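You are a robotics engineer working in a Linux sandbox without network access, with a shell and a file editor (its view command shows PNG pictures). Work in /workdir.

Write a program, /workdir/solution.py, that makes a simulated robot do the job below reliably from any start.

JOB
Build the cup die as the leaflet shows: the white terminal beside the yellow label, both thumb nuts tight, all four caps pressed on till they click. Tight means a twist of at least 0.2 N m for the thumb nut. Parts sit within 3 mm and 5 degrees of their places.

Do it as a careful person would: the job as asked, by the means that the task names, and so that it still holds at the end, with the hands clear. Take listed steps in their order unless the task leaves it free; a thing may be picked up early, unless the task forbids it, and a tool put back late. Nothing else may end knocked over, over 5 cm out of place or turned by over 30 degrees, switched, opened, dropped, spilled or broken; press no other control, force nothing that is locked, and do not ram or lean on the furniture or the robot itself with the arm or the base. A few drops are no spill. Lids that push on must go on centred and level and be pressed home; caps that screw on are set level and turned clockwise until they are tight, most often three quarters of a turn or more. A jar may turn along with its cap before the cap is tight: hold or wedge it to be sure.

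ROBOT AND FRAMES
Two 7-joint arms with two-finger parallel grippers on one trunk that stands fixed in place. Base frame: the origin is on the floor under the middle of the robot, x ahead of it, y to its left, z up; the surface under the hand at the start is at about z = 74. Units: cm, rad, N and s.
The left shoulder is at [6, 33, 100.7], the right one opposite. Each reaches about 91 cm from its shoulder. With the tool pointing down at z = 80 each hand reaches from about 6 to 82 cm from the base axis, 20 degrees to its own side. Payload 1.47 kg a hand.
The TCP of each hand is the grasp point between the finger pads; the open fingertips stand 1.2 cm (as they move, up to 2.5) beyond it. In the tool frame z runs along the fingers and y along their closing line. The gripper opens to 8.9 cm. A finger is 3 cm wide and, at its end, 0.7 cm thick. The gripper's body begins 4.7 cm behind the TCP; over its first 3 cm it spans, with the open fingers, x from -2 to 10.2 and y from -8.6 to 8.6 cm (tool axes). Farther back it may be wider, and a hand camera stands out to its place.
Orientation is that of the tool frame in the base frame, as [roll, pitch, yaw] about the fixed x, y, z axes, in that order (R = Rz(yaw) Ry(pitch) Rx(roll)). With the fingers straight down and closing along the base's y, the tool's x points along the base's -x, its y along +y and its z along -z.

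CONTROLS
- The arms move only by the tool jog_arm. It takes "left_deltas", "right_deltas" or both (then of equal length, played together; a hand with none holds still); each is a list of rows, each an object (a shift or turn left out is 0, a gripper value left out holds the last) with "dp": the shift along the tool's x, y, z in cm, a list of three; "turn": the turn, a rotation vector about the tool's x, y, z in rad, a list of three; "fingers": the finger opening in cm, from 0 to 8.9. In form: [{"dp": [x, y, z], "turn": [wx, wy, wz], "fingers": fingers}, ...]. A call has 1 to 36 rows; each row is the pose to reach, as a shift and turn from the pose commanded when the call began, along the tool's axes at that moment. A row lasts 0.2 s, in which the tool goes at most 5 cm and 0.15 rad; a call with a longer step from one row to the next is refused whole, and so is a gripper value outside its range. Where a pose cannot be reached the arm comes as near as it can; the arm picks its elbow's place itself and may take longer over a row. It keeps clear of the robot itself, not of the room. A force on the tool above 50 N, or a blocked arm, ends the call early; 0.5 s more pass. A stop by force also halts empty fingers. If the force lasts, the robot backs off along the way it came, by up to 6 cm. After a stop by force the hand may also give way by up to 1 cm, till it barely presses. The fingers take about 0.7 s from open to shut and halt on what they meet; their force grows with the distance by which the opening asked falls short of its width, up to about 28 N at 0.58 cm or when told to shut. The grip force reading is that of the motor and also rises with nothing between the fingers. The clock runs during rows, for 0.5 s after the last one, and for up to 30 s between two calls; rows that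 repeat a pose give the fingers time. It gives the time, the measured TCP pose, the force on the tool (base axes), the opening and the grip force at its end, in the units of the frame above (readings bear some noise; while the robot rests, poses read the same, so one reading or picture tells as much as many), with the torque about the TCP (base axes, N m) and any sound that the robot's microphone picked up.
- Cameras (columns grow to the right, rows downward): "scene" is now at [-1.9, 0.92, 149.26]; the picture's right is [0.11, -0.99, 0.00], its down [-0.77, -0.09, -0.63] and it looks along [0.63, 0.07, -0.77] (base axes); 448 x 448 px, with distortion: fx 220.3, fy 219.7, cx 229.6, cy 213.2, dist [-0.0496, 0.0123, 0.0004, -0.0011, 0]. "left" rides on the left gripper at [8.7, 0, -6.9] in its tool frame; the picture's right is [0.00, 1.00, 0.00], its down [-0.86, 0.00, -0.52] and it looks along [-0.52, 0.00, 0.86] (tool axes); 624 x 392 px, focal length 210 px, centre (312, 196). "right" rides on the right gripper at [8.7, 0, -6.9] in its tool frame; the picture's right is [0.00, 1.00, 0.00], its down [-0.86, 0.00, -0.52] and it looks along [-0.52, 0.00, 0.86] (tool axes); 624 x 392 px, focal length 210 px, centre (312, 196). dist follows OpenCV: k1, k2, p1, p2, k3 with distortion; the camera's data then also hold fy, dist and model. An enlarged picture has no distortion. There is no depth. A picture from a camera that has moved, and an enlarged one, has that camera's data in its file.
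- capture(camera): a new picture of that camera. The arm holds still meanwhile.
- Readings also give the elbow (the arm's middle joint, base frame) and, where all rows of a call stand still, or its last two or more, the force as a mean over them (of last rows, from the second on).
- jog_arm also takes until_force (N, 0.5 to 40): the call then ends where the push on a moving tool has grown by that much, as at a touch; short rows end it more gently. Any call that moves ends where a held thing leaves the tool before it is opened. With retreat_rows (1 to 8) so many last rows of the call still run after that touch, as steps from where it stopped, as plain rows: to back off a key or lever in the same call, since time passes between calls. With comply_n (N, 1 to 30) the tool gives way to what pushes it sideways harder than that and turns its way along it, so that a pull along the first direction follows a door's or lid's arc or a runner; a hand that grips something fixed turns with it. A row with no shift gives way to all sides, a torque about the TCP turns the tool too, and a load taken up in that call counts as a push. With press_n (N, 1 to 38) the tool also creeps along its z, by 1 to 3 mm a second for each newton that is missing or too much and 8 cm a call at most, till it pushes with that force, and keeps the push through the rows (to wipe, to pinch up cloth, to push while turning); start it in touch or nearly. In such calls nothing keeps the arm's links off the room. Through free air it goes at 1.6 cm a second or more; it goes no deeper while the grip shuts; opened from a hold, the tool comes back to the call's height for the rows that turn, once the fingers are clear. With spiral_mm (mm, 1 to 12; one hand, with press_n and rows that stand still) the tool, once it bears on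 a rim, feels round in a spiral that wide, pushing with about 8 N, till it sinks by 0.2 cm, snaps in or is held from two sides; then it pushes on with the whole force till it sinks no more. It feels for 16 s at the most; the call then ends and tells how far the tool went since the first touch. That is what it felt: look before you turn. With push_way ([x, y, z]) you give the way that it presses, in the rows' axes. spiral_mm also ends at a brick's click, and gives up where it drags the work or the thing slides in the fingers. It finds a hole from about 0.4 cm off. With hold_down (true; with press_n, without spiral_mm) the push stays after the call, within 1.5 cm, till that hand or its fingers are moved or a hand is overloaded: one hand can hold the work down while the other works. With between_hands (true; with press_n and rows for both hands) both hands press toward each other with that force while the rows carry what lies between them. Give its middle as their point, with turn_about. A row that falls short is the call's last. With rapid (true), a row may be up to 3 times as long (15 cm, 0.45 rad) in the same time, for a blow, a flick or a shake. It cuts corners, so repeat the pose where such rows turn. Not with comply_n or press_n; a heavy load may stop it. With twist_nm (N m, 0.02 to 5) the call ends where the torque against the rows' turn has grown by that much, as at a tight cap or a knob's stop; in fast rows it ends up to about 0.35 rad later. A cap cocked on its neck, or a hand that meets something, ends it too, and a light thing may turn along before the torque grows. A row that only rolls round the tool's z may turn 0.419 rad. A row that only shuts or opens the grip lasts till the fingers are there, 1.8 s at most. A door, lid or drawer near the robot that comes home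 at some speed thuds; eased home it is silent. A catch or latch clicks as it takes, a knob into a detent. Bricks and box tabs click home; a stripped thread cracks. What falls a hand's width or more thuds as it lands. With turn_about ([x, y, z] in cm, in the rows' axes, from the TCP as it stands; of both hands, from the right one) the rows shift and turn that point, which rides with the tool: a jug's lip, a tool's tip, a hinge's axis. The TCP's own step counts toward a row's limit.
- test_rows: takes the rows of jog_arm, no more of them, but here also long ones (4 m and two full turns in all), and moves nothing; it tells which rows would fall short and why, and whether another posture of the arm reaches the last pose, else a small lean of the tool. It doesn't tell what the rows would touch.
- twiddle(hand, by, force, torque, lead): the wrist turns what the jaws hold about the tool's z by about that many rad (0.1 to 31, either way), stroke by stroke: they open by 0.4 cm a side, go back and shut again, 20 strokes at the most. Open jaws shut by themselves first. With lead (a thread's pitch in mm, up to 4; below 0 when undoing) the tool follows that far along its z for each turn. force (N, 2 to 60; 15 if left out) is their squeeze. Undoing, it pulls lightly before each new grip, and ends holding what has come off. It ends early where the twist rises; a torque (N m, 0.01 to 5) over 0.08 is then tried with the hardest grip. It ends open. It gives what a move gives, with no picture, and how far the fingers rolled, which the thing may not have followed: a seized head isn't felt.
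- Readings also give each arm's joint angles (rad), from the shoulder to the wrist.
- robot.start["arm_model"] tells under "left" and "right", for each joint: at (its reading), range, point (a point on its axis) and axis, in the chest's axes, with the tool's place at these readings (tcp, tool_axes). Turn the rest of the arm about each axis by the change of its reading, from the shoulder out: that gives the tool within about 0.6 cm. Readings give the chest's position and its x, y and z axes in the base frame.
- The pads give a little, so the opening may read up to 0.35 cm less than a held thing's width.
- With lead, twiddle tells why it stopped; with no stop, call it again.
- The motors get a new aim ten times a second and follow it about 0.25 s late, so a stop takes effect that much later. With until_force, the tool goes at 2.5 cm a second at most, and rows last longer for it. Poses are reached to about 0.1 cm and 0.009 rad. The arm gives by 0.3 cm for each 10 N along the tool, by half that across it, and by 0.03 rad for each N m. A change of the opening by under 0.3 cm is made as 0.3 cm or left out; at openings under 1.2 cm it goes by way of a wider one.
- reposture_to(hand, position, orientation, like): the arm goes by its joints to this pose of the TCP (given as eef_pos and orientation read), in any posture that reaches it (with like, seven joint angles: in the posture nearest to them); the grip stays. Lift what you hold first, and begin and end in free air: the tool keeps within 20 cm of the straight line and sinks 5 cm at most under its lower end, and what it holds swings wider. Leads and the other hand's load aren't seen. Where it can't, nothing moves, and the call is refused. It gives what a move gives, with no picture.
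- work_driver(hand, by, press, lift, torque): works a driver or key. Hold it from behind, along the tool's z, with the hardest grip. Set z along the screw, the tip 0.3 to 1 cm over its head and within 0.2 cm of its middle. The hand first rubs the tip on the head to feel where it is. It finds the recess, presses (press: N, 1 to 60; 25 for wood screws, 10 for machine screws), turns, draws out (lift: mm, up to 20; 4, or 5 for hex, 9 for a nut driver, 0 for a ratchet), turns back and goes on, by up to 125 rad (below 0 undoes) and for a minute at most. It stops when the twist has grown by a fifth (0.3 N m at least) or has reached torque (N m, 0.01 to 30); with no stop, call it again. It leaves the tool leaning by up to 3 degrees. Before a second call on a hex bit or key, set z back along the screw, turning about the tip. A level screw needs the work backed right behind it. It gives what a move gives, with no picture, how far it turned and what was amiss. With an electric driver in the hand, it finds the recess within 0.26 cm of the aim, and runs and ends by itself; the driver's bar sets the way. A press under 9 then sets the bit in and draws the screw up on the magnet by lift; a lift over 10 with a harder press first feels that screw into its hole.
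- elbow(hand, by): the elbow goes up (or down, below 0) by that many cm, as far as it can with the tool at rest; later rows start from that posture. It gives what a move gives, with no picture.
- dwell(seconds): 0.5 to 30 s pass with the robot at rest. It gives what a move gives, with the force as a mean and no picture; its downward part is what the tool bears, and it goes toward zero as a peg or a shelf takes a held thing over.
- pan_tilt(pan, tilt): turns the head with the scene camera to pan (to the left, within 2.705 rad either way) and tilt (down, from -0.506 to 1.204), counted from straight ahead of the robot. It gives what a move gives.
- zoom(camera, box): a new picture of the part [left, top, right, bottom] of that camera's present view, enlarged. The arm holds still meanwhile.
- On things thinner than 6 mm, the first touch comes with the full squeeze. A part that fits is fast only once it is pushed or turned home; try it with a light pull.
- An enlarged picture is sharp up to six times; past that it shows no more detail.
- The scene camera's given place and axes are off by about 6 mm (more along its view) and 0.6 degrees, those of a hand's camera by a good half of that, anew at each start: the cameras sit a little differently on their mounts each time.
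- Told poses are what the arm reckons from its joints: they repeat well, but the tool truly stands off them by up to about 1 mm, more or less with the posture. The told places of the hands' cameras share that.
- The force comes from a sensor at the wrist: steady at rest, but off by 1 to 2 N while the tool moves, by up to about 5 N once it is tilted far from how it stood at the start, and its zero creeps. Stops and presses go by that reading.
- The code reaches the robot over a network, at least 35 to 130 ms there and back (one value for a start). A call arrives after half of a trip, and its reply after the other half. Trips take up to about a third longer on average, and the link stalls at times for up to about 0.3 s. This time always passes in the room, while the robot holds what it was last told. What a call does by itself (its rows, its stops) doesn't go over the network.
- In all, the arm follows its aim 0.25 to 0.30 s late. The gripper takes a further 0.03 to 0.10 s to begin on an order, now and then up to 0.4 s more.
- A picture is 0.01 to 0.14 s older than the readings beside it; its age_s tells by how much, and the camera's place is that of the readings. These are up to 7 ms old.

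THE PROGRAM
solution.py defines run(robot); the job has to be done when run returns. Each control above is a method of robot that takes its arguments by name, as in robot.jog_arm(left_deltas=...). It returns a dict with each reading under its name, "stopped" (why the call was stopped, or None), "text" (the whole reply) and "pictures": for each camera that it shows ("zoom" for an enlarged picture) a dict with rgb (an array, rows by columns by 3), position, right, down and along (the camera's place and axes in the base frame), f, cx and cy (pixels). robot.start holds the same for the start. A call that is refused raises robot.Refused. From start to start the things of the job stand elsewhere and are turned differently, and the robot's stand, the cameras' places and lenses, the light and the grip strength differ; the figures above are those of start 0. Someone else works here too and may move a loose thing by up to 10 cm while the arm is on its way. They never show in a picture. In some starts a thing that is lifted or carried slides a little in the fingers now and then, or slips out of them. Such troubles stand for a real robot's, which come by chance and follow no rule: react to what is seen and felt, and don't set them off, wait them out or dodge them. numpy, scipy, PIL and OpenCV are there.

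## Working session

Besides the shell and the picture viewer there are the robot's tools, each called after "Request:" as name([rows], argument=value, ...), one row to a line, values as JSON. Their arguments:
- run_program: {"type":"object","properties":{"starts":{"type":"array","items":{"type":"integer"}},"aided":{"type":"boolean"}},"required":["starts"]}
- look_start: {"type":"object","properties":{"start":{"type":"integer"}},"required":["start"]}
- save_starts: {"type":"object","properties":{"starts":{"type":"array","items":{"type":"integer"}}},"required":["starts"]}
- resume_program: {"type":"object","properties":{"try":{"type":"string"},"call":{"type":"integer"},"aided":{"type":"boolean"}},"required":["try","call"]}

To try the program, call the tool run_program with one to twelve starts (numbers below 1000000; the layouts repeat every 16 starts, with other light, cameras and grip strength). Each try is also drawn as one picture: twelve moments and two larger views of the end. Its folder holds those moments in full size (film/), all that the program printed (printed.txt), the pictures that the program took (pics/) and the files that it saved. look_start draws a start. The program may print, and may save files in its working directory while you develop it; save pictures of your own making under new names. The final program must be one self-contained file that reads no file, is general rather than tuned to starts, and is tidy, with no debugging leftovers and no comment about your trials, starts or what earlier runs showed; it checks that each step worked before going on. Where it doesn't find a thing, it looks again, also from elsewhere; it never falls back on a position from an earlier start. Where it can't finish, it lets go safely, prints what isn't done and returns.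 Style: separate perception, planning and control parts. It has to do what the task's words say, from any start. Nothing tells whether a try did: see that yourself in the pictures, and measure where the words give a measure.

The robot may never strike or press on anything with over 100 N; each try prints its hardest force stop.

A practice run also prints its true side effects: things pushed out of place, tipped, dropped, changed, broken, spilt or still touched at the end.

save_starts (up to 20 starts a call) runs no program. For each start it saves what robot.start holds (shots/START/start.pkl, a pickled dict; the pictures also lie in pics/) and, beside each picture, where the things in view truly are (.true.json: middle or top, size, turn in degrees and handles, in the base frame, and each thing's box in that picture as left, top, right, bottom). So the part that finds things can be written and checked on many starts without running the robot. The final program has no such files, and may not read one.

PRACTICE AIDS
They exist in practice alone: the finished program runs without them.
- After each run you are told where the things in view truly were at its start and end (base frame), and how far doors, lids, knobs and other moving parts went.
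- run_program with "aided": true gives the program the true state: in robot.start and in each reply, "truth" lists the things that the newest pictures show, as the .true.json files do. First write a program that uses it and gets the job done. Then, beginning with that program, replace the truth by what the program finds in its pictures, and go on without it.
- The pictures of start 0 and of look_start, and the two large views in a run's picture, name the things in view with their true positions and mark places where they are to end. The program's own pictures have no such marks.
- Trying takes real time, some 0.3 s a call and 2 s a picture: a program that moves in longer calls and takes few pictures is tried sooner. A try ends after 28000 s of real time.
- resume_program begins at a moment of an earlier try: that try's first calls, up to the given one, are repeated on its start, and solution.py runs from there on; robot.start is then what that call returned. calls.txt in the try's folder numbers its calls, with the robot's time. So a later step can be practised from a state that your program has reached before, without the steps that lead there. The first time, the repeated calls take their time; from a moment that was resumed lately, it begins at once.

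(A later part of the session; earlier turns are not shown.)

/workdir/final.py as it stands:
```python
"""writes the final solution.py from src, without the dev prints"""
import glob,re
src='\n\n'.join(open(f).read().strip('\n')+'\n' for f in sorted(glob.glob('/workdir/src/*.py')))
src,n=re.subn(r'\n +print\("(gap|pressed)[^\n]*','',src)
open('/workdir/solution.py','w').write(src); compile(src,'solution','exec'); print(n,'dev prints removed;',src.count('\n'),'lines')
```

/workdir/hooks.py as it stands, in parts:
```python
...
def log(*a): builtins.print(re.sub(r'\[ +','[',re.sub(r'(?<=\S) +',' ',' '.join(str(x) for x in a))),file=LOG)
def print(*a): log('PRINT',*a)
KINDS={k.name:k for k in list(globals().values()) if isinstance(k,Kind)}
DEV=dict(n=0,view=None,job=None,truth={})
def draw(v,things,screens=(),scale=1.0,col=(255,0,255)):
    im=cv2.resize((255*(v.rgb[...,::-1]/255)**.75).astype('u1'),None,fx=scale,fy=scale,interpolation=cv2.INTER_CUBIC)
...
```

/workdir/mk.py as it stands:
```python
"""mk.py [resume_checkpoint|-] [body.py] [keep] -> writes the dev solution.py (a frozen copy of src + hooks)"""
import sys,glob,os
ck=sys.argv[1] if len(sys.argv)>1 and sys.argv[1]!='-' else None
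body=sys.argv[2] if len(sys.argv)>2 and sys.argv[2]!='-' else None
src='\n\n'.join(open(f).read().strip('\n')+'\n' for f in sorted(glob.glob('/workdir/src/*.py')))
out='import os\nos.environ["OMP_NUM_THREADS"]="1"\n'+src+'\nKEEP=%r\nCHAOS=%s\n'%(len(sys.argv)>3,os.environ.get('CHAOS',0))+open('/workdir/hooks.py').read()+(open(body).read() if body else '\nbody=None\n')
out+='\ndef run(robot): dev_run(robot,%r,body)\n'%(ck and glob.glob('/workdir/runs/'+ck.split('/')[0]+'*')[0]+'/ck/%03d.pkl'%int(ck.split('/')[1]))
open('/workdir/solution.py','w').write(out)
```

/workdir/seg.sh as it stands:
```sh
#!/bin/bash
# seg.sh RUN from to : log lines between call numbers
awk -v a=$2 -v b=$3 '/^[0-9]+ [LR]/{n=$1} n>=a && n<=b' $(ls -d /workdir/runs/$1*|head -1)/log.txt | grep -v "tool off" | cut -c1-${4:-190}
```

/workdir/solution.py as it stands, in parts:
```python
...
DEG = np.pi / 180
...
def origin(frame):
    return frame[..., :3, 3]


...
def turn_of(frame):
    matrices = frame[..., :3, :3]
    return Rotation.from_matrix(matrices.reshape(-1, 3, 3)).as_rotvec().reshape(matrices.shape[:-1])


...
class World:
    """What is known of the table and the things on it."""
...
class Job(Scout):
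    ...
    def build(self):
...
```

```bash
cd /workdir && cp solution.py final_v3.py && rm -rf src_old9 && cp -r src src_old9 && cat > b6.py <<'E'

_seat=World.sight_seat
def sight_seat(s,step,view):
    r=_seat(s,step,view); tr=[x for x in DEV['truth'] if x['name']=='die base']
    log('   SEAT',step.name,origin(r),'yaw %.2f'%(turn_of(r)[2]/DEG),'die',origin(s.base.pose),'true',tr and (tr[0]['centre'],{k:v for k,v in tr[0].items() if 'turn' in k or 'yaw' in k})); return r
World.sight_seat=sight_seat
def body(job):
    job.steps=job.steps[:2]; job.build()
E
python mk.py - b6.py keep
```

```text
(no output)
```

Request:
run_program(starts=[112,117,118,115], aided=true)

```text
start 112: the program ran to its end; ended at 280 s after 108 calls; force stops 0; side effects: none; picture: runs/038_start112/film.png
truly, at the start (base frame, cm): insulating plate middle [40.0, 31.1, 75.1], turned -17.0 degrees; heater plate middle [59.4, 36.0, 75.8], turned -90.0 degrees; cavity block middle [68.7, 46.0, 76.3], turned 79.0 degrees; punch plate middle [74.5, 8.0, 75.8], turned -90.0 degrees; ejector plug middle [43.1, -7.2, 75.0], turned 165.0 degrees; cup punch middle [64.8, 22.4, 78.7], turned 134.0 degrees; draw ring middle [65.5, 3.5, 75.7], turned -90.0 degrees; guide pillar middle [73.5, -14.5, 80.7], turned -90.0 degrees; rubber spring middle [66.0, -13.5, 77.5], turned -90.0 degrees; ejector plug middle [49.5, -17.0, 76.2], turned -90.0 degrees; cup punch middle [65.5, 11.5, 78.7], turned -90.0 degrees; draw ring middle [65.5, -4.7, 75.7], turned -90.0 degrees; guide pillar middle [73.5, -21.5, 80.7], turned -90.0 degrees; rubber spring middle [75.9, -26.3, 77.5], turned -176.0 degrees; thumb nut middle [49.5, -22.5, 76.0], turned 90.0 degrees; punch cap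 middle [60.0, -9.6, 76.0], turned 60.0 degrees
truly, at the end (base frame, cm): insulating plate middle [53.4, 8.1, 77.2], turned -91.0 degrees; heater plate middle [52.8, 8.0, 78.2], turned -91.0 degrees; cavity block middle [68.7, 46.0, 76.3], turned 79.0 degrees; punch plate middle [74.5, 8.0, 75.8], turned -90.0 degrees; ejector plug middle [43.1, -7.2, 75.0], turned 165.0 degrees; cup punch middle [64.8, 22.4, 78.7], turned 134.0 degrees; draw ring middle [65.5, 3.5, 75.7], turned -90.0 degrees; guide pillar middle [73.5, -14.5, 80.7], turned -90.0 degrees; rubber spring middle [66.0, -13.5, 77.5], turned -90.0 degrees; ejector plug middle [49.5, -17.0, 76.2], turned -90.0 degrees; cup punch middle [65.5, 11.5, 78.7], turned -90.0 degrees; draw ring middle [65.5, -4.7, 75.7], turned -90.0 degrees; guide pillar middle [73.5, -21.5, 80.7], turned -90.0 degrees; rubber spring middle [75.9, -26.3, 77.5], turned -176.0 degrees; thumb nut middle [49.5, -22.5, 76.0], turned 90.0 degrees; punch cap middle [60.0, -9.6, 76.0], turned 60.0 degrees
done 2 real 475 0 mishaps

start 117: the program ran to its end; ended at 243 s after 97 calls; force stops 0; side effects: none; picture: runs/038_start117/film.png
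truly, at the start (base frame, cm): insulating plate middle [38.3, 15.0, 74.4], turned 98.0 degrees; heater plate middle [59.4, 21.0, 75.8], turned -90.0 degrees; cavity block middle [75.1, 28.0, 76.3], turned 71.0 degrees; punch plate middle [74.5, -7.0, 75.8], turned -90.0 degrees; ejector plug middle [53.4, -26.2, 76.2], turned -3.0 degrees; cup punch middle [65.5, 4.0, 78.7], turned -90.0 degrees; draw ring middle [65.5, -11.5, 75.7], turned -90.0 degrees; guide pillar middle [73.5, -29.5, 80.7], turned -90.0 degrees; rubber spring middle [42.6, -20.0, 76.3], turned -96.0 degrees; ejector plug middle [49.5, -32.0, 76.2], turned -90.0 degrees; cup punch middle [41.2, -13.1, 77.5], turned 93.0 degrees; draw ring middle [65.5, -19.7, 75.7], turned -90.0 degrees; guide pillar middle [73.5, -36.5, 80.7], turned -90.0 degrees; rubber spring middle [79.9, -39.5, 76.3], turned 143.0 degrees; thumb nut middle [49.5, -37.5, 76.0], turned 90.0 degrees; punch cap middle [61.1, -24.8, 76.0], turned -5.0 degrees
truly, at the end (base frame, cm): insulating plate middle [53.5, -6.9, 77.2], turned 90.0 degrees; heater plate middle [53.0, -6.9, 78.2], turned -90.0 degrees; cavity block middle [75.1, 28.0, 76.3], turned 71.0 degrees; punch plate middle [74.5, -7.0, 75.8], turned -90.0 degrees; ejector plug middle [53.4, -26.2, 76.2], turned -3.0 degrees; cup punch middle [65.5, 4.0, 78.7], turned -90.0 degrees; draw ring middle [65.5, -11.5, 75.7], turned -90.0 degrees; guide pillar middle [73.5, -29.5, 80.7], turned -90.0 degrees; rubber spring middle [42.6, -20.0, 76.3], turned -96.0 degrees; ejector plug middle [49.5, -32.0, 76.2], turned -90.0 degrees; cup punch middle [41.2, -13.1, 77.5], turned 93.0 degrees; draw ring middle [65.5, -19.7, 75.7], turned -90.0 degrees; guide pillar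 middle [73.5, -36.5, 80.7], turned -90.0 degrees; rubber spring middle [79.9, -39.5, 76.3], turned 143.0 degrees; thumb nut middle [49.5, -37.5, 76.0], turned 90.0 degrees; punch cap middle [61.1, -24.8, 76.0], turned -5.0 degrees
done 2 real 359 0 mishaps

start 118: the program ran to its end; ended at 241 s after 97 calls; force stops 0; side effects: none; picture: runs/038_start118/film.png
truly, at the start (base frame, cm): insulating plate middle [43.8, 36.1, 75.3], turned -117.0 degrees; heater plate middle [59.4, 31.0, 75.8], turned -90.0 degrees; cavity block middle [75.2, 38.5, 76.3], turned -162.0 degrees; punch plate middle [74.5, 3.0, 75.8], turned -90.0 degrees; ejector plug middle [42.7, 2.8, 75.0], turned 161.0 degrees; cup punch middle [63.7, 16.0, 78.7], turned -67.0 degrees; draw ring middle [30.6, 10.5, 74.5], turned -77.0 degrees; guide pillar middle [73.5, -19.5, 80.7], turned -90.0 degrees; rubber spring middle [66.0, -18.5, 77.5], turned -90.0 degrees; ejector plug middle [49.5, -22.0, 76.2], turned -90.0 degrees; cup punch middle [65.5, 6.5, 78.7], turned -90.0 degrees; draw ring middle [65.5, -9.7, 75.7], turned -90.0 degrees; guide pillar middle [73.5, -26.5, 80.7], turned -90.0 degrees; rubber spring middle [77.5, -31.7, 77.5], turned 95.0 degrees; thumb nut middle [49.5, -27.5, 76.0], turned 90.0 degrees; punch cap middle [57.5, -16.5, 76.0], turned 90.0 degrees
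truly, at the end (base frame, cm): insulating plate middle [53.5, 3.1, 77.2], turned -90.0 degrees; heater plate middle [52.9, 3.0, 78.2], turned -90.0 degrees; cavity block middle [75.2, 38.5, 76.3], turned -162.0 degrees; punch plate middle [74.5, 3.0, 75.8], turned -90.0 degrees; ejector plug middle [42.7, 2.8, 75.0], turned 161.0 degrees; cup punch middle [63.7, 16.0, 78.7], turned -67.0 degrees; draw ring middle [30.6, 10.5, 74.5], turned -77.0 degrees; guide pillar middle [73.5, -19.5, 80.7], turned -90.0 degrees; rubber spring middle [66.0, -18.5, 77.5], turned -90.0 degrees; ejector plug middle [49.5, -22.0, 76.2], turned -90.0 degrees; cup punch middle [65.5, 6.5, 78.7], turned -90.0 degrees; draw ring middle [65.5, -9.7, 75.7], turned -90.0 degrees; guide pillar middle [73.5, -26.5, 80.7], turned -90.0 degrees; rubber spring middle [77.5, -31.7, 77.5], turned 95.0 degrees; thumb nut middle [49.5, -27.5, 76.0], turned 90.0 degrees; punch cap middle [57.5, -16.5, 76.0], turned 90.0 degrees
done 2 real 389 0 mishaps

start 115: the program ran to its end; ended at 229 s after 91 calls; force stops 0; side effects: none; picture: runs/038_start115/film.png
truly, at the start (base frame, cm): insulating plate middle [46.1, 24.2, 75.6], turned 67.0 degrees; heater plate middle [62.6, 35.5, 75.8], turned -97.0 degrees; cavity block middle [72.9, 23.4, 76.3], turned 81.0 degrees; punch plate middle [74.5, -2.0, 75.8], turned -90.0 degrees; ejector plug middle [49.5, -21.5, 76.2], turned -90.0 degrees; cup punch middle [65.5, 9.0, 78.7], turned -90.0 degrees; draw ring middle [65.5, -6.5, 75.7], turned -90.0 degrees; guide pillar middle [73.5, -24.5, 80.7], turned -90.0 degrees; rubber spring middle [66.0, -23.5, 77.5], turned -90.0 degrees; ejector plug middle [49.5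, -27.0, 76.2], turned -90.0 degrees; cup punch middle [41.5, 2.0, 77.5], turned 175.0 degrees; draw ring middle [35.6, -6.6, 74.5], turned -164.0 degrees; guide pillar middle [73.5, -31.5, 80.7], turned -90.0 degrees; rubber spring middle [81.6, -35.5, 75.5], turned 94.0 degrees; thumb nut middle [49.5, -32.5, 76.0], turned 90.0 degrees; punch cap middle [55.1, -20.1, 76.0], turned 63.0 degrees
truly, at the end (base frame, cm): insulating plate middle [53.5, -2.0, 77.2], turned 90.0 degrees; heater plate middle [52.9, -1.9, 78.2], turned -90.0 degrees; cavity block middle [72.9, 23.4, 76.3], turned 81.0 degrees; punch plate middle [74.5, -2.0, 75.8], turned -90.0 degrees; ejector plug middle [49.5, -21.5, 76.2], turned -90.0 degrees; cup punch middle [65.5, 9.0, 78.7], turned -90.0 degrees; draw ring middle [65.5, -6.5, 75.7], turned -90.0 degrees; guide pillar middle [73.5, -24.5, 80.7], turned -90.0 degrees; rubber spring middle [66.0, -23.5, 77.5], turned -90.0 degrees; ejector plug middle [49.5, -27.0, 76.2], turned -90.0 degrees; cup punch middle [41.5, 2.0, 77.5], turned 175.0 degrees; draw ring middle [35.6, -6.6, 74.5], turned -164.0 degrees; guide pillar middle [73.5, -31.5, 80.7], turned -90.0 degrees; rubber spring middle [81.6, -35.5, 75.5], turned 94.0 degrees; thumb nut middle [49.5, -32.5, 76.0], turned 90.0 degrees; punch cap middle [55.1, -20.1, 76.0], turned 63.0 degrees
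done 2 real 346 0 mishaps
```

```bash
cd /workdir && for s in 112 117; do echo "== $s"; grep calibrate runs/038_start$s/log.txt; ./seg.sh 038_start$s 54 110 175 | grep -v "plan_p"; done
```

```text
== 112
   calibrate 0.86 [53.47 7.95 76.73] [0.16 0.09 0.37]
   calibrate 0.86 [53.48 7.95 76.73] [0.16 0.08 0.38]
   calibrate 0.92 [53.57 7.95 76.83] [0.05 0.34 0.52]
   calibrate 0.91 [53.58 7.95 76.84] [0.05 0.32 0.51]
55 R 5r f6.6 p[39.14 31.28 79.17] F[-0.1 0.4 0.3] w6.60
   refine insulating plate merit 0.95 at [40.02 31.05 75.03] lean 4.0 err[0.02 -0.05 -0.07]
57 R 3r p[39.14 31.29 78.85] F[-0.3 0.4 0.1] w6.60
58 R 5r until_=5 p[39.2 31.27 77.01] F[-0.1 0.6 0.4] w6.60
59 R 1r f0.0 p[39.2 31.33 77.02] F[-0.5 0.2 0. ] w5.20
   held 0.92 d[0.04 0. 0.02] turn[0.1 -0.1 -0. ] err[0.1 -0.07 -0.06]
61 R 25r p[45.06 8.69 87.24] F[-0.7 0.6 -1.4] w5.20
   held 0.93 d[0.03 0.01 0.03] turn[0.1 -0.1 -0. ] err[0.06 -0.18 -0.05]
   locate[sight_die] die share 0.82 d[-0.15 -0.07 0. ] turn[0. 0. 0.1]
   locate[sight_seat] die base share 0.82 d[-0. 0. 0.] turn[0. 0. 0.]
   SEAT insulating plate [53.43 7.88 76.84] yaw -90.26 die [53.43 7.88 76.84] true []
63 R 8r p[53.4 8.67 85.41] F[-0.6 0.4 -1.1] w5.20
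   held 0.93 d[0.03 -0.01 0.05] turn[-0. -0.3 -0.1] err[0.02 -0.2 -0.1 ]
65 R 28r until_=3 p[53.42 8.68 82.92] F[-0.4 0. 0. ] w5.20 STOP 25: touch
PRINT gap 3.67 [0.2 -0.4 1.1 0.06 0.04 0. ]
66 R 20r p[53.46 8.65 82.81] F[2.6 0.7 -0.5] w5.20
67 R 34r until_=3 p[53.46 8.65 82.8 ] F[0.6 0.6 0.4] w5.20 STOP 4: touch
PRINT gap 3.55 [1.2 0.2 1.5 -0.13 -0.01 0.05]
68 R 20r p[53.45 8.58 82.77] F[0.6 1.1 3. ] w5.20
69 R 33r until_=3 p[53.45 8.57 82.73] F[1.1 2. 0.1] w5.20 STOP 5: touch
PRINT gap 3.48 [1.7 1.6 1.2 -0.17 0.04 0.09]
70 R 20r p[53.54 8.69 82.55] F[-1.1 -2.1 -1.3] w5.20
71 R 32r until_=3 p[53.56 8.67 82.24] F[-0.4 -0.3 -0.8] w5.20 STOP 5: touch
PRINT gap 2.99 [0.2 -0.7 0.3 -0.06 0.05 0. ]
72 R 20r p[53.58 8.68 82.11] F[-1.4 -2.4 -0.2] w5.20
73 R 28r until_=3 p[53.56 8.7 81.88] F[-0.5 -0.3 -1.3] w5.20 STOP 5: touch
PRINT gap 2.63 [0.1 -0.7 -0.2 0.01 0.03 0.01]
74 R 20r p[53.58 8.67 81.75] F[-1.1 0.2 -0.5] w5.20
75 R 25r until_=3 p[53.58 8.69 79.2 ] F[-0.9 -0.2 0.6] w5.20 STOP 25: touch
PRINT gap -0.05 [-0.3 -0.6 1.7 0.11 0.01 0.03]
76 R 1r f6.0 p[53.58 8.7 79.19] F[-0.3 0.5 0.1] w5.92
77 R 8r p[53.51 8.71 86.75] F[-0.4 0.5 0.1] w5.92
   locate[sight_die] die share 0.71 d[0.13 0.27 -0. ] turn[0. -0. -0.]
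   locate[sight_part] insulating plate share 0.79 d[0.01 -0.04 -0.15] turn[-0.9 0.1 0.2] err[-0.04 0.01 -0.11]
   part [0.05 0.01 -0.15]
=== heater plate (checkpoint 78, real 320s)
79 R 10r p[47.52 3.31 100.05] F[-0.3 0.6 -0.1] w5.92
80 R repostu p[30.1 -52.01 104.01] F[-0.1 0.7 -0.1] w5.92
81 L 24r f8.9 p[59.98 33.49 82.54] F[0.4 0.6 -0.1] w8.88
   refine heater plate merit 0.95 at [59.43 35.96 75.84] lean 0.3 err[0.03 -0.04 0.04]
83 L 5r f6.6 p[60. 33.36 79.16] F[0.3 0.7 -0.3] w6.60
   refine heater plate merit 0.96 at [59.44 35.96 75.84] lean 0.2 err[0.04 -0.04 0.04]
85 L 3r p[60.01 33.34 79.07] F[0.2 0.8 -0.1] w6.60
86 L 4r until_=5 p[60.04 33.37 77.64] F[0.4 0.6 0. ] w6.60
87 L 1r f0.0 p[60.02 33.38 77.63] F[1.1 0.7 0. ] w5.20
   held 0.94 d[-0.01 0.01 0.06] turn[0.1 -0.2 0.1] err[0.05 -0.05 0.02]
89 L 21r p[61.96 5.56 87.34] F[0.3 0.6 -3.1] w5.20
   held 0.93 d[-0.01 0.01 0.07] turn[0.1 -0.2 0.1] err[0.11 -0.06 0.03]
   locate[sight_die] die share 0.81 d[0.1 -0.16 -0. ] turn[0. -0. -0.2]
   locate[sight_seat] die base share 0.78 d[0.01 -0.01 -0. ] turn[0. -0. -0.]
   SEAT heater plate [53.66 7.98 77.64] yaw -90.56 die [53.65 7.99 76.84] true []
91 L 8r p[53.6 5.41 85.37] F[0.3 0.6 -3.2] w5.20
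   held 0.93 d[-0.02 0.01 0.07] turn[0.1 -0.1 0.1] err[0.08 -0.09 0.05]
93 L 25r until_=3 p[53.59 5.43 84.87] F[0.2 0.6 -2.1] w5.20 STOP 8: touch
PRINT gap 4.80 [-0.1 0. 1.1 0.06 -0.03 -0.02]
94 L 20r p[53.58 5.38 84.7 ] F[-1.9 -0.3 -2.9] w5.20
95 L 22r until_=3 p[53.54 5.39 82.88] F[0.5 0.6 -2.4] w5.20 STOP 19: touch
PRINT gap 2.81 [0.2 0. 0.8 0.07 0.04 0.01]
96 L 20r p[53.58 5.38 82.81] F[-2.2 1. 0.1] w5.20
97 L 27r until_=3 p[53.58 5.37 82.21] F[0.8 0.6 -2.9] w5.20 STOP 9: touch
PRINT gap 2.14 [0.5 0. 0.3 0.06 0.03 0.02]
98 L 20r p[53.59 5.38 82.21] F[-2.8 0.9 3.3] w5.20
99 L 21r until_=3 p[53.59 5.38 82.21] F[1.1 -0.8 -2.2] w5.20 STOP 4: touch
PRINT gap 2.14 [0.8 -1.4 1. 0.14 0.05 0.03]
100 L 20r p[53.61 5.37 82.2 ] F[-2.6 0.7 3.1] w5.20
101 L 21r until_=3 p[53.61 5.37 82.2 ] F[-1.5 -0.5 -1.5] w5.20 STOP 4: touch
PRINT gap 2.13 [-1.8 -1.1 1.7 0.09 0.09 0.04]
102 L 10r press_=10 spiral=4 p[53.35 5.55 79.89] F[0.4 2. -2.3] w5.20 STOP 10: it sank and bears again, or is held from two sides | the left tool went since the first touch: [
103 L 5r until_=3 p[53.39 5.54 79.92] F[0.4 0.9 -2.8] w5.20 STOP 2: touch
PRINT gap -0.33 [0.1 0.3 0.4 0.07 0.04 0.02]
104 L 1r f6.0 p[53.43 5.52 79.92] F[0.4 0.9 -0.3] w5.96
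105 L 7r p[53.43 5.53 86.67] F[0.6 0.8 -0.3] w5.96
   locate[sight_die] die share 0.75 d[-0.22 -0.08 -0. ] turn[0. -0. -0.5]
   locate[sight_part] heater plate share 0.88 d[0.03 -0.01 -0.06] turn[-0. -0.1 0.1] err[0.06 -0.09 -0.02]
   part [0.01 0.03 -0.06]
107 L 10r p[53.43 5.51 99.91] F[0.3 0.4 -0.3] w5.96
108 L repostu p[29.82 52.02 104.02] F[0.1 0.8 -0.4] w5.96
PRINT The cup die is built.
=== end (checkpoint 108, real 475s)
== 117
   calibrate 0.86 [53.66 -6.99 76.68] [0.51 -0.25 0.19]
   calibrate 0.86 [53.66 -7. 76.68] [0.51 -0.24 0.21]
   calibrate 0.88 [53.52 -7. 76.83] [-0.03 -0.15 0.04]
   calibrate 0.86 [53.51 -7.01 76.77] [-0.01 -0.15 0.09]
55 R 5r f6.6 p[38.35 15.75 77.44] F[-0.5 0. 0.1] w6.60
   refine insulating plate merit 0.94 at [38.51 14.97 74.2 ] lean 0.3 err[0.21 -0.03 -0.2 ]
57 R 3r p[38.35 15.67 77.28] F[-0.6 0.2 0.2] w6.60
58 R 4r until_=5 p[38.35 15.7 76.27] F[-0.6 0. 0.1] w6.60
59 R 1r f0.0 p[38.33 15.69 76.26] F[-0.5 -0.1 0.1] w5.20
   held 0.95 d[0.06 0.02 -0.07] turn[-0.1 0.1 0.1] err[0.24 -0.04 -0.28]
61 R 19r p[44.98 -6.26 87.23] F[-0.5 0.1 -0.9] w5.20
   held 0.89 d[0.05 0.02 -0.07] turn[-0. 0.1 0.1] err[0.2 -0.1 -0.3]
   locate[sight_die] die share 0.78 d[0.08 -0.01 0. ] turn[0. -0. -0.4]
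   locate[sight_seat] die base share 0.79 d[0. -0.01 0. ] turn[0. -0. -0.1]
   SEAT insulating plate [53.6 -7.02 76.77] yaw -90.38 die [53.6 -7.01 76.77] true []
63 R 8r p[53.5 -6.31 85.42] F[-0.5 0. -1. ] w5.20
   held 0.90 d[0.05 0.01 -0.05] turn[-0. -0. 0.1] err[0.21 -0.19 -0.28]
65 R 28r until_=3 p[53.52 -6.27 82.87] F[-0.4 -0.4 0.5] w5.20 STOP 25: touch
PRINT gap 3.60 [0.1 -0.4 1.5 0.07 -0.01 -0.01]
66 R 20r p[53.51 -6.28 82.83] F[1.9 -0.7 1. ] w5.20
67 R 33r until_=3 p[53.48 -6.28 82.77] F[0.8 -0.1 -0.5] w5.20 STOP 4: touch
PRINT gap 3.50 [1.3 -0.1 0.5 0.02 -0.02 0.13]
68 R 20r p[53.55 -6.27 82.62] F[-0.1 -0.7 -1.1] w5.20
69 R 32r until_=3 p[53.57 -6.28 79.06] F[-0.6 -0.5 0.3] w5.20 STOP 32: touch
PRINT gap -0.21 [-0.1 -0.5 1.3 0.12 0.03 0.02]
70 R 1r f6.0 p[53.57 -6.28 79.06] F[-0.5 -0.2 -0.1] w5.93
71 R 8r p[53.58 -6.24 86.69] F[-0.4 -0.1 -0.1] w5.93
   locate[sight_die] die share 0.64 d[0.11 0. -0. ] turn[-0. -0. 0.2]
   locate[sight_part] insulating plate share 0.84 d[-0.03 0.06 -0.19] turn[-0.4 -0. -0.3] err[0.18 -0.04 -0.21]
   part [-0.06 -0.03 -0.19]
=== heater plate (checkpoint 72, real 278s)
73 R 10r p[53.58 -6.26 99.96] F[-0.3 -0.1 0. ] w5.93
74 R repostu p[29.92 -52.06 103.99] F[-0.1 0.1 -0.2] w5.93
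75 L 25r f8.9 p[60.15 20.24 82.76] F[0.2 0.3 0.4] w8.89
   refine heater plate merit 0.94 at [59.44 21.03 75.77] lean 0.3 err[0.04 0.03 -0.03]
77 L 5r f6.6 p[59.96 20.16 79.05] F[0.3 0. 0.3] w6.60
   refine heater plate merit 0.94 at [59.4 21.04 75.77] lean 0.2 err[-0. 0.04 -0.03]
79 L 3r p[60.08 20.15 79.09] F[0. 0.1 0.3] w6.60
80 L 4r until_=5 p[60.09 20.2 77.6 ] F[-0.1 0. 0.3] w6.60
81 L 1r f0.0 p[60.07 20.19 77.61] F[-1.1 0.1 0.5] w5.20
   held 0.94 d[-0. 0. 0.05] turn[0.1 -0.2 -0.1] err[0.01 0.02 -0.03]
83 L 21r p[62.26 -7.97 87.15] F[-0.1 0.1 -2.9] w5.20
   held 0.89 d[-0.02 0.02 0.98] turn[-0.1 4.2 -0.2] err[-0.09 0.01 0.9 ]
85 L 6r p[62.28 -8.07 88.06] F[0.1 0.1 -2.8] w5.20
   held 0.91 d[-0. 0. 0.] turn[-0.1 0. -0. ] err[-0.08 0.11 -0.1 ]
   locate[sight_die] die share 0.81 d[-0.16 0.09 -0. ] turn[-0. -0. 0.1]
   locate[sight_seat] die base share 0.81 d[0. -0.01 -0. ] turn[0. -0. 0.1]
   SEAT heater plate [53.54 -6.92 77.57] yaw -89.91 die [53.54 -6.91 76.77] true []
87 L 8r p[53.56 -7.96 86.35] F[0.2 0.2 -2.9] w5.20
   held 0.92 d[-0.01 0. 0. ] turn[0. 0.1 -0. ] err[0. 0.02 -0.13]
89 L 25r until_=3 p[53.55 -7.96 83.36] F[-0.3 0. -2.5] w5.20
90 L 24r until_=3 p[53.57 -8.03 82.12] F[-0.5 0. -3.1] w5.20 STOP 12: touch
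PRINT gap 1.16 [-0.7 -0.2 -0.2 0.03 -0.02 0.05]
91 L 20r p[53.56 -8.03 82.01] F[-0.7 0. -2.4] w5.20
92 L 13r until_=3 p[53.55 -7.95 80.91] F[-0.9 -0.1 -2.6] w5.20 STOP 12: touch
PRINT gap -0.05 [-1.1 -0.3 0.3 0.03 -0.02 0.08]
93 L 1r f6.0 p[53.62 -7.99 80.94] F[0. 0.1 -0.1] w5.95
94 L 6r p[53.56 -8. 86.54] F[-0.1 0.1 -0.1] w5.95
   locate[sight_die] die share 0.73 d[-0.03 -0. -0. ] turn[-0. -0. -0.1]
   locate[sight_part] heater plate share 0.84 d[0.03 0.02 -0.03] turn[-0.2 0. 0.2] err[-0.07 0. -0.05]
   part [-0.02 0.03 -0.03]
96 L 9r p[47.72 -2.92 99.87] F[0.1 0.2 0.2] w5.95
97 L repostu p[29.92 52.02 103.98] F[0.1 0.2 0.1] w5.95
PRINT The cup die is built.
=== end (checkpoint 97, real 359s)
```

```bash
cd /workdir && python final.py && cmp solution.py runs/037_start112/solution.py && echo same && rm -f runs/038_*/o/*.pkl
```

```text
2 dev prints removed; 2237 lines
same
```

Request:
run_program(starts=[120,121,122,123,124,125,126,127])

```text
start 120: the program ran to its end; ended at 1880 s after 654 calls; force stops 0; side effects: none; picture: runs/039_start120/film.png
truly, at the start (base frame, cm): insulating plate middle [49.8, 29.1, 75.4], turned 130.0 degrees; heater plate middle [64.4, 31.0, 75.8], turned -90.0 degrees; cavity block middle [74.5, 31.0, 76.3], turned -90.0 degrees; punch plate middle [79.5, 3.0, 75.8], turned -90.0 degrees; ejector plug middle [46.1, -15.5, 75.0], turned 127.0 degrees; cup punch middle [45.2, 10.2, 77.5], turned -47.0 degrees; draw ring middle [70.5, -1.5, 75.7], turned -90.0 degrees; guide pillar middle [78.5, -19.5, 80.7], turned -90.0 degrees; rubber spring middle [71.0, -18.5, 77.5], turned -90.0 degrees; ejector plug middle [54.5, -22.0, 76.2], turned -90.0 degrees; cup punch middle [67.0, 15.6, 78.7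], turned -144.0 degrees; draw ring middle [70.5, -9.7, 75.7], turned -90.0 degrees; guide pillar middle [78.5, -26.5, 80.7], turned -90.0 degrees; rubber spring middle [80.5, -34.8, 77.5], turned -58.0 degrees; thumb nut middle [54.5, -27.5, 76.0], turned 90.0 degrees; punch cap middle [59.0, -16.5, 76.0], turned 103.0 degrees
truly, at the end (base frame, cm): insulating plate middle [58.5, 3.1, 77.2], turned 90.0 degrees; heater plate middle [57.9, 3.0, 78.2], turned -90.0 degrees; cavity block middle [58.5, 3.0, 79.9], turned -90.0 degrees; punch plate middle [58.6, 3.0, 85.0], turned 90.0 degrees; ejector plug middle [58.6, 6.0, 78.6], turned 143.0 degrees; cup punch middle [58.6, 0.2, 83.1], turned -91.0 degrees; draw ring middle [58.6, 5.9, 81.5], turned -105.0 degrees; guide pillar middle [58.6, 15.5, 82.3], turned -74.0 degrees; rubber spring middle [58.6, 15.5, 82.1], turned -45.0 degrees; ejector plug middle [58.5, 0.1, 78.6], turned -85.0 degrees; cup punch middle [58.6, 5.9, 83.1], turned 157.0 degrees; draw ring middle [58.6, 0.2, 81.5], turned -45.0 degrees; guide pillar middle [58.6, -9.4, 82.3], turned -88.0 degrees; rubber spring middle [58.6, -9.4, 82.1], turned 3.0 degrees; thumb nut middle [58.6, 11.0, 81.8], turned 89.0 degrees; punch cap middle [58.6, 5.9, 86.5], turned 94.0 degrees
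right ejector plug: the ejector plug isn't where it was
right ejector plug: the right hand didn't get to its goal (stopped in row 6 (right hand): the held thing left the tool; the commanded pose is now the measured one)
right ejector plug: the right hand didn't get to its goal (stopped in row 14 (right hand): the held thing left the tool; the commanded pose is now the measured one)
The cup die is built.

start 121: the program ran to its end; ended at 1530 s after 540 calls; force stops 0; side effects: none; picture: runs/039_start121/film.png
truly, at the start (base frame, cm): insulating plate middle [50.5, 31.0, 75.6], turned -90.0 degrees; heater plate middle [59.4, 31.0, 75.8], turned -90.0 degrees; cavity block middle [71.4, 35.1, 76.3], turned 67.0 degrees; punch plate middle [74.5, 3.0, 75.8], turned -90.0 degrees; ejector plug middle [40.4, -3.0, 75.0], turned 81.0 degrees; cup punch middle [43.1, 21.4, 77.5], turned 5.0 degrees; draw ring middle [65.5, -1.5, 75.7], turned -90.0 degrees; guide pillar middle [73.5, -19.5, 80.7], turned -90.0 degrees; rubber spring middle [55.5, -15.9, 77.5], turned -92.0 degrees; ejector plug middle [49.5, -22.0, 76.2], turned -90.0 degrees; cup punch middle [65.5, 6.5, 78.7], turned -90.0 degrees; draw ring middle [35.0, -10.8, 74.5], turned -82.0 degrees; guide pillar middle [73.5, -26.5, 80.7], turned -90.0 degrees; rubber spring middle [68.4, -17.5, 77.5], turned -129.0 degrees; thumb nut middle [49.5, -27.5, 76.0], turned 90.0 degrees; punch cap middle [60.4, -15.9, 76.0], turned 155.0 degrees
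truly, at the end (base frame, cm): insulating plate middle [53.6, 3.0, 77.2], turned 90.0 degrees; heater plate middle [53.0, 3.0, 78.2], turned -90.0 degrees; cavity block middle [53.6, 3.1, 79.9], turned -90.0 degrees; punch plate middle [53.6, 3.0, 85.0], turned -90.0 degrees; ejector plug middle [53.6, 5.9, 78.6], turned 65.0 degrees; cup punch middle [53.7, 0.2, 83.1], turned 55.0 degrees; draw ring middle [53.7, 6.0, 81.5], turned -105.0 degrees; rubber spring middle [53.6, 15.4, 82.1], turned -107.0 degrees; ejector plug middle [53.6, 0.2, 78.6], turned -90.0 degrees; cup punch middle [53.6, 6.0, 83.1], turned -135.0 degrees; draw ring middle [53.7, 0.2, 81.5], turned -97.0 degrees; guide pillar middle [53.6, -9.4, 82.3], turned -86.0 degrees; rubber spring middle [53.6, -9.3, 82.1], turned -53.0 degrees; thumb nut middle [53.6, 10.9, 81.8], turned 88.0 degrees; punch cap middle [53.6, 6.0, 86.5], turned -100.0 degrees; pillar cap middle [53.6, 15.4, 87.4], turned 90.0 degrees
The cup die is built.

start 122: the program ran to its end; ended at 1718 s after 618 calls; force stops 0; side effects: none; picture: runs/039_start122/film.png
truly, at the start (base frame, cm): insulating plate middle [45.2, 22.9, 75.4], turned 86.0 degrees; heater plate middle [59.4, 16.0, 75.8], turned -90.0 degrees; cavity block middle [73.8, 17.9, 76.3], turned 25.0 degrees; punch plate middle [74.5, -12.0, 75.8], turned -90.0 degrees; ejector plug middle [42.4, -16.0, 75.0], turned -51.0 degrees; cup punch middle [49.2, 6.7, 78.7], turned -7.0 degrees; draw ring middle [65.5, -16.5, 75.7], turned -90.0 degrees; guide pillar middle [73.5, -34.5, 80.7], turned -90.0 degrees; rubber spring middle [66.0, -33.5, 77.5], turned -90.0 degrees; ejector plug middle [49.5, -37.0, 76.2],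 turned -90.0 degrees; cup punch middle [40.3, 4.9, 77.5], turned -169.0 degrees; draw ring middle [65.5, -24.7, 75.7], turned -90.0 degrees; guide pillar middle [73.5, -41.5, 80.7], turned -90.0 degrees; rubber spring middle [83.0, -45.0, 75.5], turned -96.0 degrees; thumb nut middle [49.5, -42.5, 76.0], turned 90.0 degrees; punch cap middle [57.5, -31.5, 76.0], turned 90.0 degrees
truly, at the end (base frame, cm): insulating plate middle [53.6, -12.0, 77.2], turned 90.0 degrees; heater plate middle [52.9, -12.1, 78.2], turned -90.0 degrees; cavity block middle [53.6, -12.1, 79.9], turned -90.0 degrees; punch plate middle [53.6, -12.0, 85.0], turned 90.0 degrees; ejector plug middle [53.6, -9.2, 78.6], turned -52.0 degrees; cup punch middle [53.7, -9.1, 83.1], turned 23.0 degrees; draw ring middle [53.7, -9.2, 81.5], turned -66.0 degrees; guide pillar middle [53.6, 0.4, 82.3], turned -76.0 degrees; rubber spring middle [53.6, 0.4, 82.1], turned -30.0 degrees; ejector plug middle [53.5, -14.9, 78.6], turned -90.0 degrees; cup punch middle [53.6, -15.0, 83.1], turned -140.0 degrees; draw ring middle [53.7, -14.9, 81.5], turned -46.0 degrees; guide pillar middle [53.6, -24.4, 82.3], turned -90.0 degrees; rubber spring middle [53.6, -24.5, 82.1], turned 179.0 degrees; thumb nut middle [53.6, -4.1, 81.8], turned 90.0 degrees; punch cap middle [53.7, -9.1, 86.5], turned 105.0 degrees
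heater plate: the left hand didn't get to its goal (stopped in row 18 (left hand): the held thing left the tool; the commanded pose is now the measured one)
left draw ring: the right hand didn't get to its goal (stopped in row 9 (right hand): the held thing left the tool; the commanded pose is now the measured one)
The cup die is built.

start 123: the program ran to its end; ended at 1464 s after 546 calls; force stops 0; side effects: none; picture: runs/039_start123/film.png
truly, at the start (base frame, cm): insulating plate middle [42.6, 32.7, 74.4], turned 69.0 degrees; heater plate middle [68.3, 29.0, 75.8], turned -89.0 degrees; cavity block middle [80.3, 38.5, 76.3], turned -77.0 degrees; punch plate middle [79.5, 3.0, 75.8], turned -90.0 degrees; ejector plug middle [47.4, -14.6, 75.0], turned -35.0 degrees; cup punch middle [56.3, 21.7, 78.7], turned 164.0 degrees; draw ring middle [70.5, -1.5, 75.7], turned -90.0 degrees; guide pillar middle [78.5, -19.5, 80.7], turned -90.0 degrees; rubber spring middle [70.4, -15.6, 77.5], turned 22.0 degrees; ejector plug middle [54.5, -22.0, 76.2], turned -90.0 degrees; cup punch middle [46.6, -1.6, 77.5], turned 148.0 degrees; draw ring middle [70.5, -9.7, 75.7], turned -90.0 degrees; guide pillar middle [78.5, -26.5, 80.7], turned -90.0 degrees; rubber spring middle [71.0, -25.5, 77.5], turned -90.0 degrees; thumb nut middle [54.5, -27.5, 76.0], turned 90.0 degrees; punch cap middle [65.7, -16.2, 76.0], turned 145.0 degrees
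truly, at the end (base frame, cm): insulating plate middle [58.5, 3.1, 77.2], turned 90.0 degrees; heater plate middle [57.9, 3.0, 78.2], turned -90.0 degrees; cavity block middle [58.5, 3.0, 79.9], turned -90.0 degrees; punch plate middle [58.6, 3.0, 85.0], turned -90.0 degrees; ejector plug middle [58.5, 5.9, 78.6], turned -50.0 degrees; cup punch middle [58.6, 0.1, 83.1], turned 120.0 degrees; draw ring middle [58.5, 5.8, 81.5], turned -90.0 degrees; rubber spring middle [58.6, 15.4, 82.1], turned 67.0 degrees; ejector plug middle [58.5, 0.1, 78.6], turned -90.0 degrees; cup punch middle [58.5, 5.9, 83.1], turned -165.0 degrees; draw ring middle [58.6, 0.0, 81.5], turned -90.0 degrees; rubber spring middle [58.5, -9.4, 82.1], turned -45.0 degrees; thumb nut middle [58.5, 10.9, 81.8], turned 90.0 degrees; punch cap middle [58.5, 5.9, 86.5], turned 159.0 degrees; pillar cap middle [58.5, 15.4, 87.4], turned 91.0 degrees; thumb nut middle [58.5, -4.9, 81.8], turned 93.0 degrees
insulating plate: the left hand didn't get to its goal (stopped in row 2 (left hand): the held thing left the tool; the commanded pose is now the measured one)
The cup die is built.

start 124: the program ran to its end; ended at 1775 s after 635 calls; force stops 0; side effects: none; picture: runs/039_start124/film.png
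truly, at the start (base frame, cm): insulating plate middle [51.6, 27.1, 75.6], turned -143.0 degrees; heater plate middle [66.5, 32.5, 75.8], turned -88.0 degrees; cavity block middle [81.3, 38.0, 76.3], turned -170.0 degrees; punch plate middle [79.5, 3.0, 75.8], turned -90.0 degrees; ejector plug middle [45.1, 2.0, 75.0], turned -91.0 degrees; cup punch middle [67.0, 19.3, 78.7], turned -7.0 degrees; draw ring middle [44.9, -4.2, 74.5], turned -29.0 degrees; guide pillar middle [78.5, -19.5, 80.7], turned -90.0 degrees; rubber spring middle [71.0, -18.5, 77.5], turned -90.0 degrees; ejector plug middle [54.5, -22.0, 76.2], turned -90.0 degrees; cup punch middle [70.5, 6.5, 78.7], turned -90.0 degrees; draw ring middle [70.5, -9.7, 75.7], turned -90.0 degrees; guide pillar middle [78.5, -26.5, 80.7], turned -90.0 degrees; rubber spring middle [73.5, -28.4, 77.5], turned 157.0 degrees; thumb nut middle [54.5, -27.5, 76.0], turned 90.0 degrees; punch cap middle [62.5, -16.5, 76.0], turned 90.0 degrees
truly, at the end (base frame, cm): insulating plate middle [58.6, 3.1, 77.2], turned -90.0 degrees; heater plate middle [58.0, 3.0, 78.2], turned -90.0 degrees; cavity block middle [58.6, 3.0, 79.9], turned 90.0 degrees; punch plate middle [58.6, 3.1, 85.0], turned -90.0 degrees; ejector plug middle [58.6, 5.9, 78.6], turned -106.0 degrees; cup punch middle [58.6, 0.2, 83.1], turned -81.0 degrees; draw ring middle [58.7, 5.9, 81.5], turned -30.0 degrees; guide pillar middle [58.6, 15.4, 82.3], turned -75.0 degrees; rubber spring middle [58.7, 15.5, 82.1], turned -45.0 degrees; ejector plug middle [58.6, 0.2, 78.6], turned -90.0 degrees; cup punch middle [58.7, 6.0, 83.1], turned -151.0 degrees; draw ring middle [58.7, 0.2, 81.5], turned -45.0 degrees; guide pillar middle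 [58.5, -9.4, 82.3], turned -90.0 degrees; rubber spring middle [58.6, -9.3, 82.1], turned -159.0 degrees; thumb nut middle [58.6, 10.9, 81.8], turned 90.0 degrees; punch cap middle [58.7, 6.0, 86.5], turned 89.0 degrees
insulating plate: the left hand didn't get to its goal (stopped in row 11 (left hand): the held thing left the tool; the commanded pose is now the measured one)
right cup punch: the left hand didn't get to its goal (it fell short)
right cup punch: the left hand didn't get to its goal (it fell short)
punch plate: the left hand didn't get to its goal (stopped in row 7 (left hand): the held thing left the tool; the commanded pose is now the measured one)
The cup die is built.

start 125: the program ran to its end; ended at 1363 s after 510 calls; force stops 0; side effects: none; picture: runs/039_start125/film.png
truly, at the start (base frame, cm): insulating plate middle [45.0, 20.2, 75.4], turned 103.0 degrees; heater plate middle [59.4, 16.0, 75.8], turned -90.0 degrees; cavity block middle [78.3, 15.2, 76.3], turned 167.0 degrees; punch plate middle [74.5, -12.0, 75.8], turned -90.0 degrees; ejector plug middle [49.5, -31.5, 76.2], turned -90.0 degrees; cup punch middle [65.5, -1.0, 78.7], turned -90.0 degrees; draw ring middle [65.5, -16.5, 75.7], turned -90.0 degrees; guide pillar middle [73.5, -34.5, 80.7], turned -90.0 degrees; rubber spring middle [66.0, -33.5, 77.5], turned -90.0 degrees; ejector plug middle [49.5, -37.0, 76.2], turned -90.0 degrees; cup punch middle [39.5, -11.1, 77.5], turned 163.0 degrees; draw ring middle [65.5, -24.7, 75.7], turned -90.0 degrees; guide pillar middle [73.5, -41.5, 80.7], turned -90.0 degrees; rubber spring middle [74.0, -49.0, 77.5], turned 7.0 degrees; thumb nut middle [49.5, -42.5, 76.0], turned 90.0 degrees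; punch cap middle [57.5, -31.5, 76.0], turned 90.0 degrees
truly, at the end (base frame, cm): insulating plate middle [53.5, -12.1, 77.2], turned 90.0 degrees; heater plate middle [52.8, -12.0, 78.2], turned -90.0 degrees; cavity block middle [53.5, -12.0, 79.9], turned 90.0 degrees; punch plate middle [53.5, -12.0, 85.0], turned -90.0 degrees; ejector plug middle [53.4, -9.1, 78.6], turned -90.0 degrees; cup punch middle [53.5, -14.9, 83.1], turned -45.0 degrees; draw ring middle [53.6, -9.2, 81.5], turned -90.0 degrees; guide pillar middle [53.5, 0.4, 82.3], turned -75.0 degrees; rubber spring middle [53.5, 0.5, 82.1], turned -30.0 degrees; ejector plug middle [53.4, -15.0, 78.6], turned -30.0 degrees; cup punch middle [53.5, -9.2, 83.1], turned -152.0 degrees; draw ring middle [53.6, -14.8, 81.5], turned -45.0 degrees; guide pillar middle [53.5, -24.4, 82.3], turned -90.0 degrees; rubber spring middle [53.5, -24.4, 82.1], turned -39.0 degrees; thumb nut middle [53.5, -4.1, 81.8], turned 105.0 degrees; punch cap middle [53.5, -9.2, 86.5], turned 90.0 degrees
The cup die is built.

start 126: the program ran to its end; ended at 1373 s after 511 calls; force stops 0; side effects: none; picture: runs/039_start126/film.png
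truly, at the start (base frame, cm): insulating plate middle [48.0, 31.1, 75.6], turned 95.0 degrees; heater plate middle [58.2, 35.4, 75.8], turned -103.0 degrees; cavity block middle [69.5, 31.0, 76.3], turned -90.0 degrees; punch plate middle [75.8, 4.0, 75.8], turned -91.0 degrees; ejector plug middle [46.4, -16.8, 76.2], turned -179.0 degrees; cup punch middle [41.2, 6.9, 77.5], turned 18.0 degrees; draw ring middle [65.5, -1.5, 75.7], turned -90.0 degrees; guide pillar middle [73.5, -19.5, 80.7], turned -90.0 degrees; rubber spring middle [66.0, -18.5, 77.5], turned -90.0 degrees; ejector plug middle [49.5, -22.0, 76.2], turned -90.0 degrees; cup punch middle [65.5, 6.5, 78.7], turned -90.0 degrees; draw ring middle [65.5, -9.7, 75.7], turned -90.0 degrees; guide pillar middle [73.5, -26.5, 80.7], turned -90.0 degrees; rubber spring middle [77.5, -35.4, 77.5], turned 120.0 degrees; thumb nut middle [49.5, -27.5, 76.0], turned 90.0 degrees; punch cap middle [55.1, -15.0, 76.0], turned 133.0 degrees
truly, at the end (base frame, cm): insulating plate middle [53.5, 3.0, 77.2], turned 90.0 degrees; heater plate middle [52.9, 3.0, 78.2], turned -90.0 degrees; cavity block middle [53.6, 2.9, 79.9], turned -90.0 degrees; punch plate middle [53.6, 2.9, 85.0], turned 90.0 degrees; ejector plug middle [53.6, 5.8, 78.6], turned 166.0 degrees; cup punch middle [53.7, 0.1, 83.1], turned -12.0 degrees; draw ring middle [53.7, 5.8, 81.5], turned -105.0 degrees; guide pillar middle [53.6, 15.4, 82.3], turned -59.0 degrees; rubber spring middle [53.6, 15.4, 82.1], turned -45.0 degrees; ejector plug middle [53.6, 0.0, 78.6], turned -90.0 degrees; cup punch middle [53.7, 5.8, 83.1], turned -135.0 degrees; draw ring middle [53.7, 0.0, 81.5], turned -45.0 degrees; guide pillar middle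 [53.5, -9.4, 82.3], turned -89.0 degrees; rubber spring middle [53.6, -9.4, 82.1], turned -179.0 degrees; thumb nut middle [53.5, 10.9, 81.8], turned 91.0 degrees; punch cap middle [53.7, 5.8, 86.5], turned 165.0 degrees
The cup die is built.

start 127: the program ran to its end; ended at 1597 s after 576 calls; force stops 0; side effects: none; picture: runs/039_start127/film.png
truly, at the start (base frame, cm): insulating plate middle [53.2, 35.2, 75.6], turned 66.0 degrees; heater plate middle [64.4, 31.0, 75.8], turned -90.0 degrees; cavity block middle [74.5, 31.0, 76.3], turned -90.0 degrees; punch plate middle [79.5, 3.0, 75.8], turned -90.0 degrees; ejector plug middle [45.1, -0.3, 75.0], turned 77.0 degrees; cup punch middle [70.5, 14.0, 78.7], turned -90.0 degrees; draw ring middle [70.5, -1.5, 75.7], turned -90.0 degrees; guide pillar middle [78.5, -19.5, 80.7], turned -90.0 degrees; rubber spring middle [71.0, -18.5, 77.5], turned -90.0 degrees; ejector plug middle [54.5, -22.0, 76.2], turned -90.0 degrees; cup punch middle [70.5, 6.5, 78.7], turned -90.0 degrees; draw ring middle [70.5, -9.7, 75.7], turned -90.0 degrees; guide pillar middle [78.5, -26.5, 80.7], turned -90.0 degrees; rubber spring middle [74.2, -40.3, 75.6], turned 176.0 degrees; thumb nut middle [54.5, -27.5, 76.0], turned 90.0 degrees; punch cap middle [65.4, -15.5, 76.0], turned -150.0 degrees
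truly, at the end (base frame, cm): insulating plate middle [58.4, 3.0, 77.2], turned 90.0 degrees; heater plate middle [57.9, 3.0, 78.2], turned -90.0 degrees; cavity block middle [58.5, 3.0, 79.9], turned -90.0 degrees; punch plate middle [58.5, 3.0, 85.0], turned -90.0 degrees; ejector plug middle [58.4, 5.9, 78.6], turned 106.0 degrees; cup punch middle [58.5, 0.1, 83.1], turned -151.0 degrees; draw ring middle [58.6, 5.9, 81.5], turned -74.0 degrees; guide pillar middle [58.5, 15.4, 82.3], turned -75.0 degrees; rubber spring middle [58.5, 15.4, 82.1], turned -45.0 degrees; ejector plug middle [58.5, 0.1, 78.6], turned -88.0 degrees; cup punch middle [58.5, 5.9, 83.1], turned -150.0 degrees; draw ring middle [58.5, 0.1, 81.5], turned -60.0 degrees; guide pillar middle [58.5, -9.4, 82.3], turned -89.0 degrees; rubber spring middle [58.5, -9.4, 82.1], turned -150.0 degrees; thumb nut middle [58.5, 10.9, 81.8], turned 115.0 degrees; punch cap middle [58.5, 5.9, 86.5], turned -135.0 degrees
left thumb nut: the right hand didn't get to its goal (stopped in row 15 (right hand): the held thing left the tool; the commanded pose is now the measured one)
The cup die is built.
```

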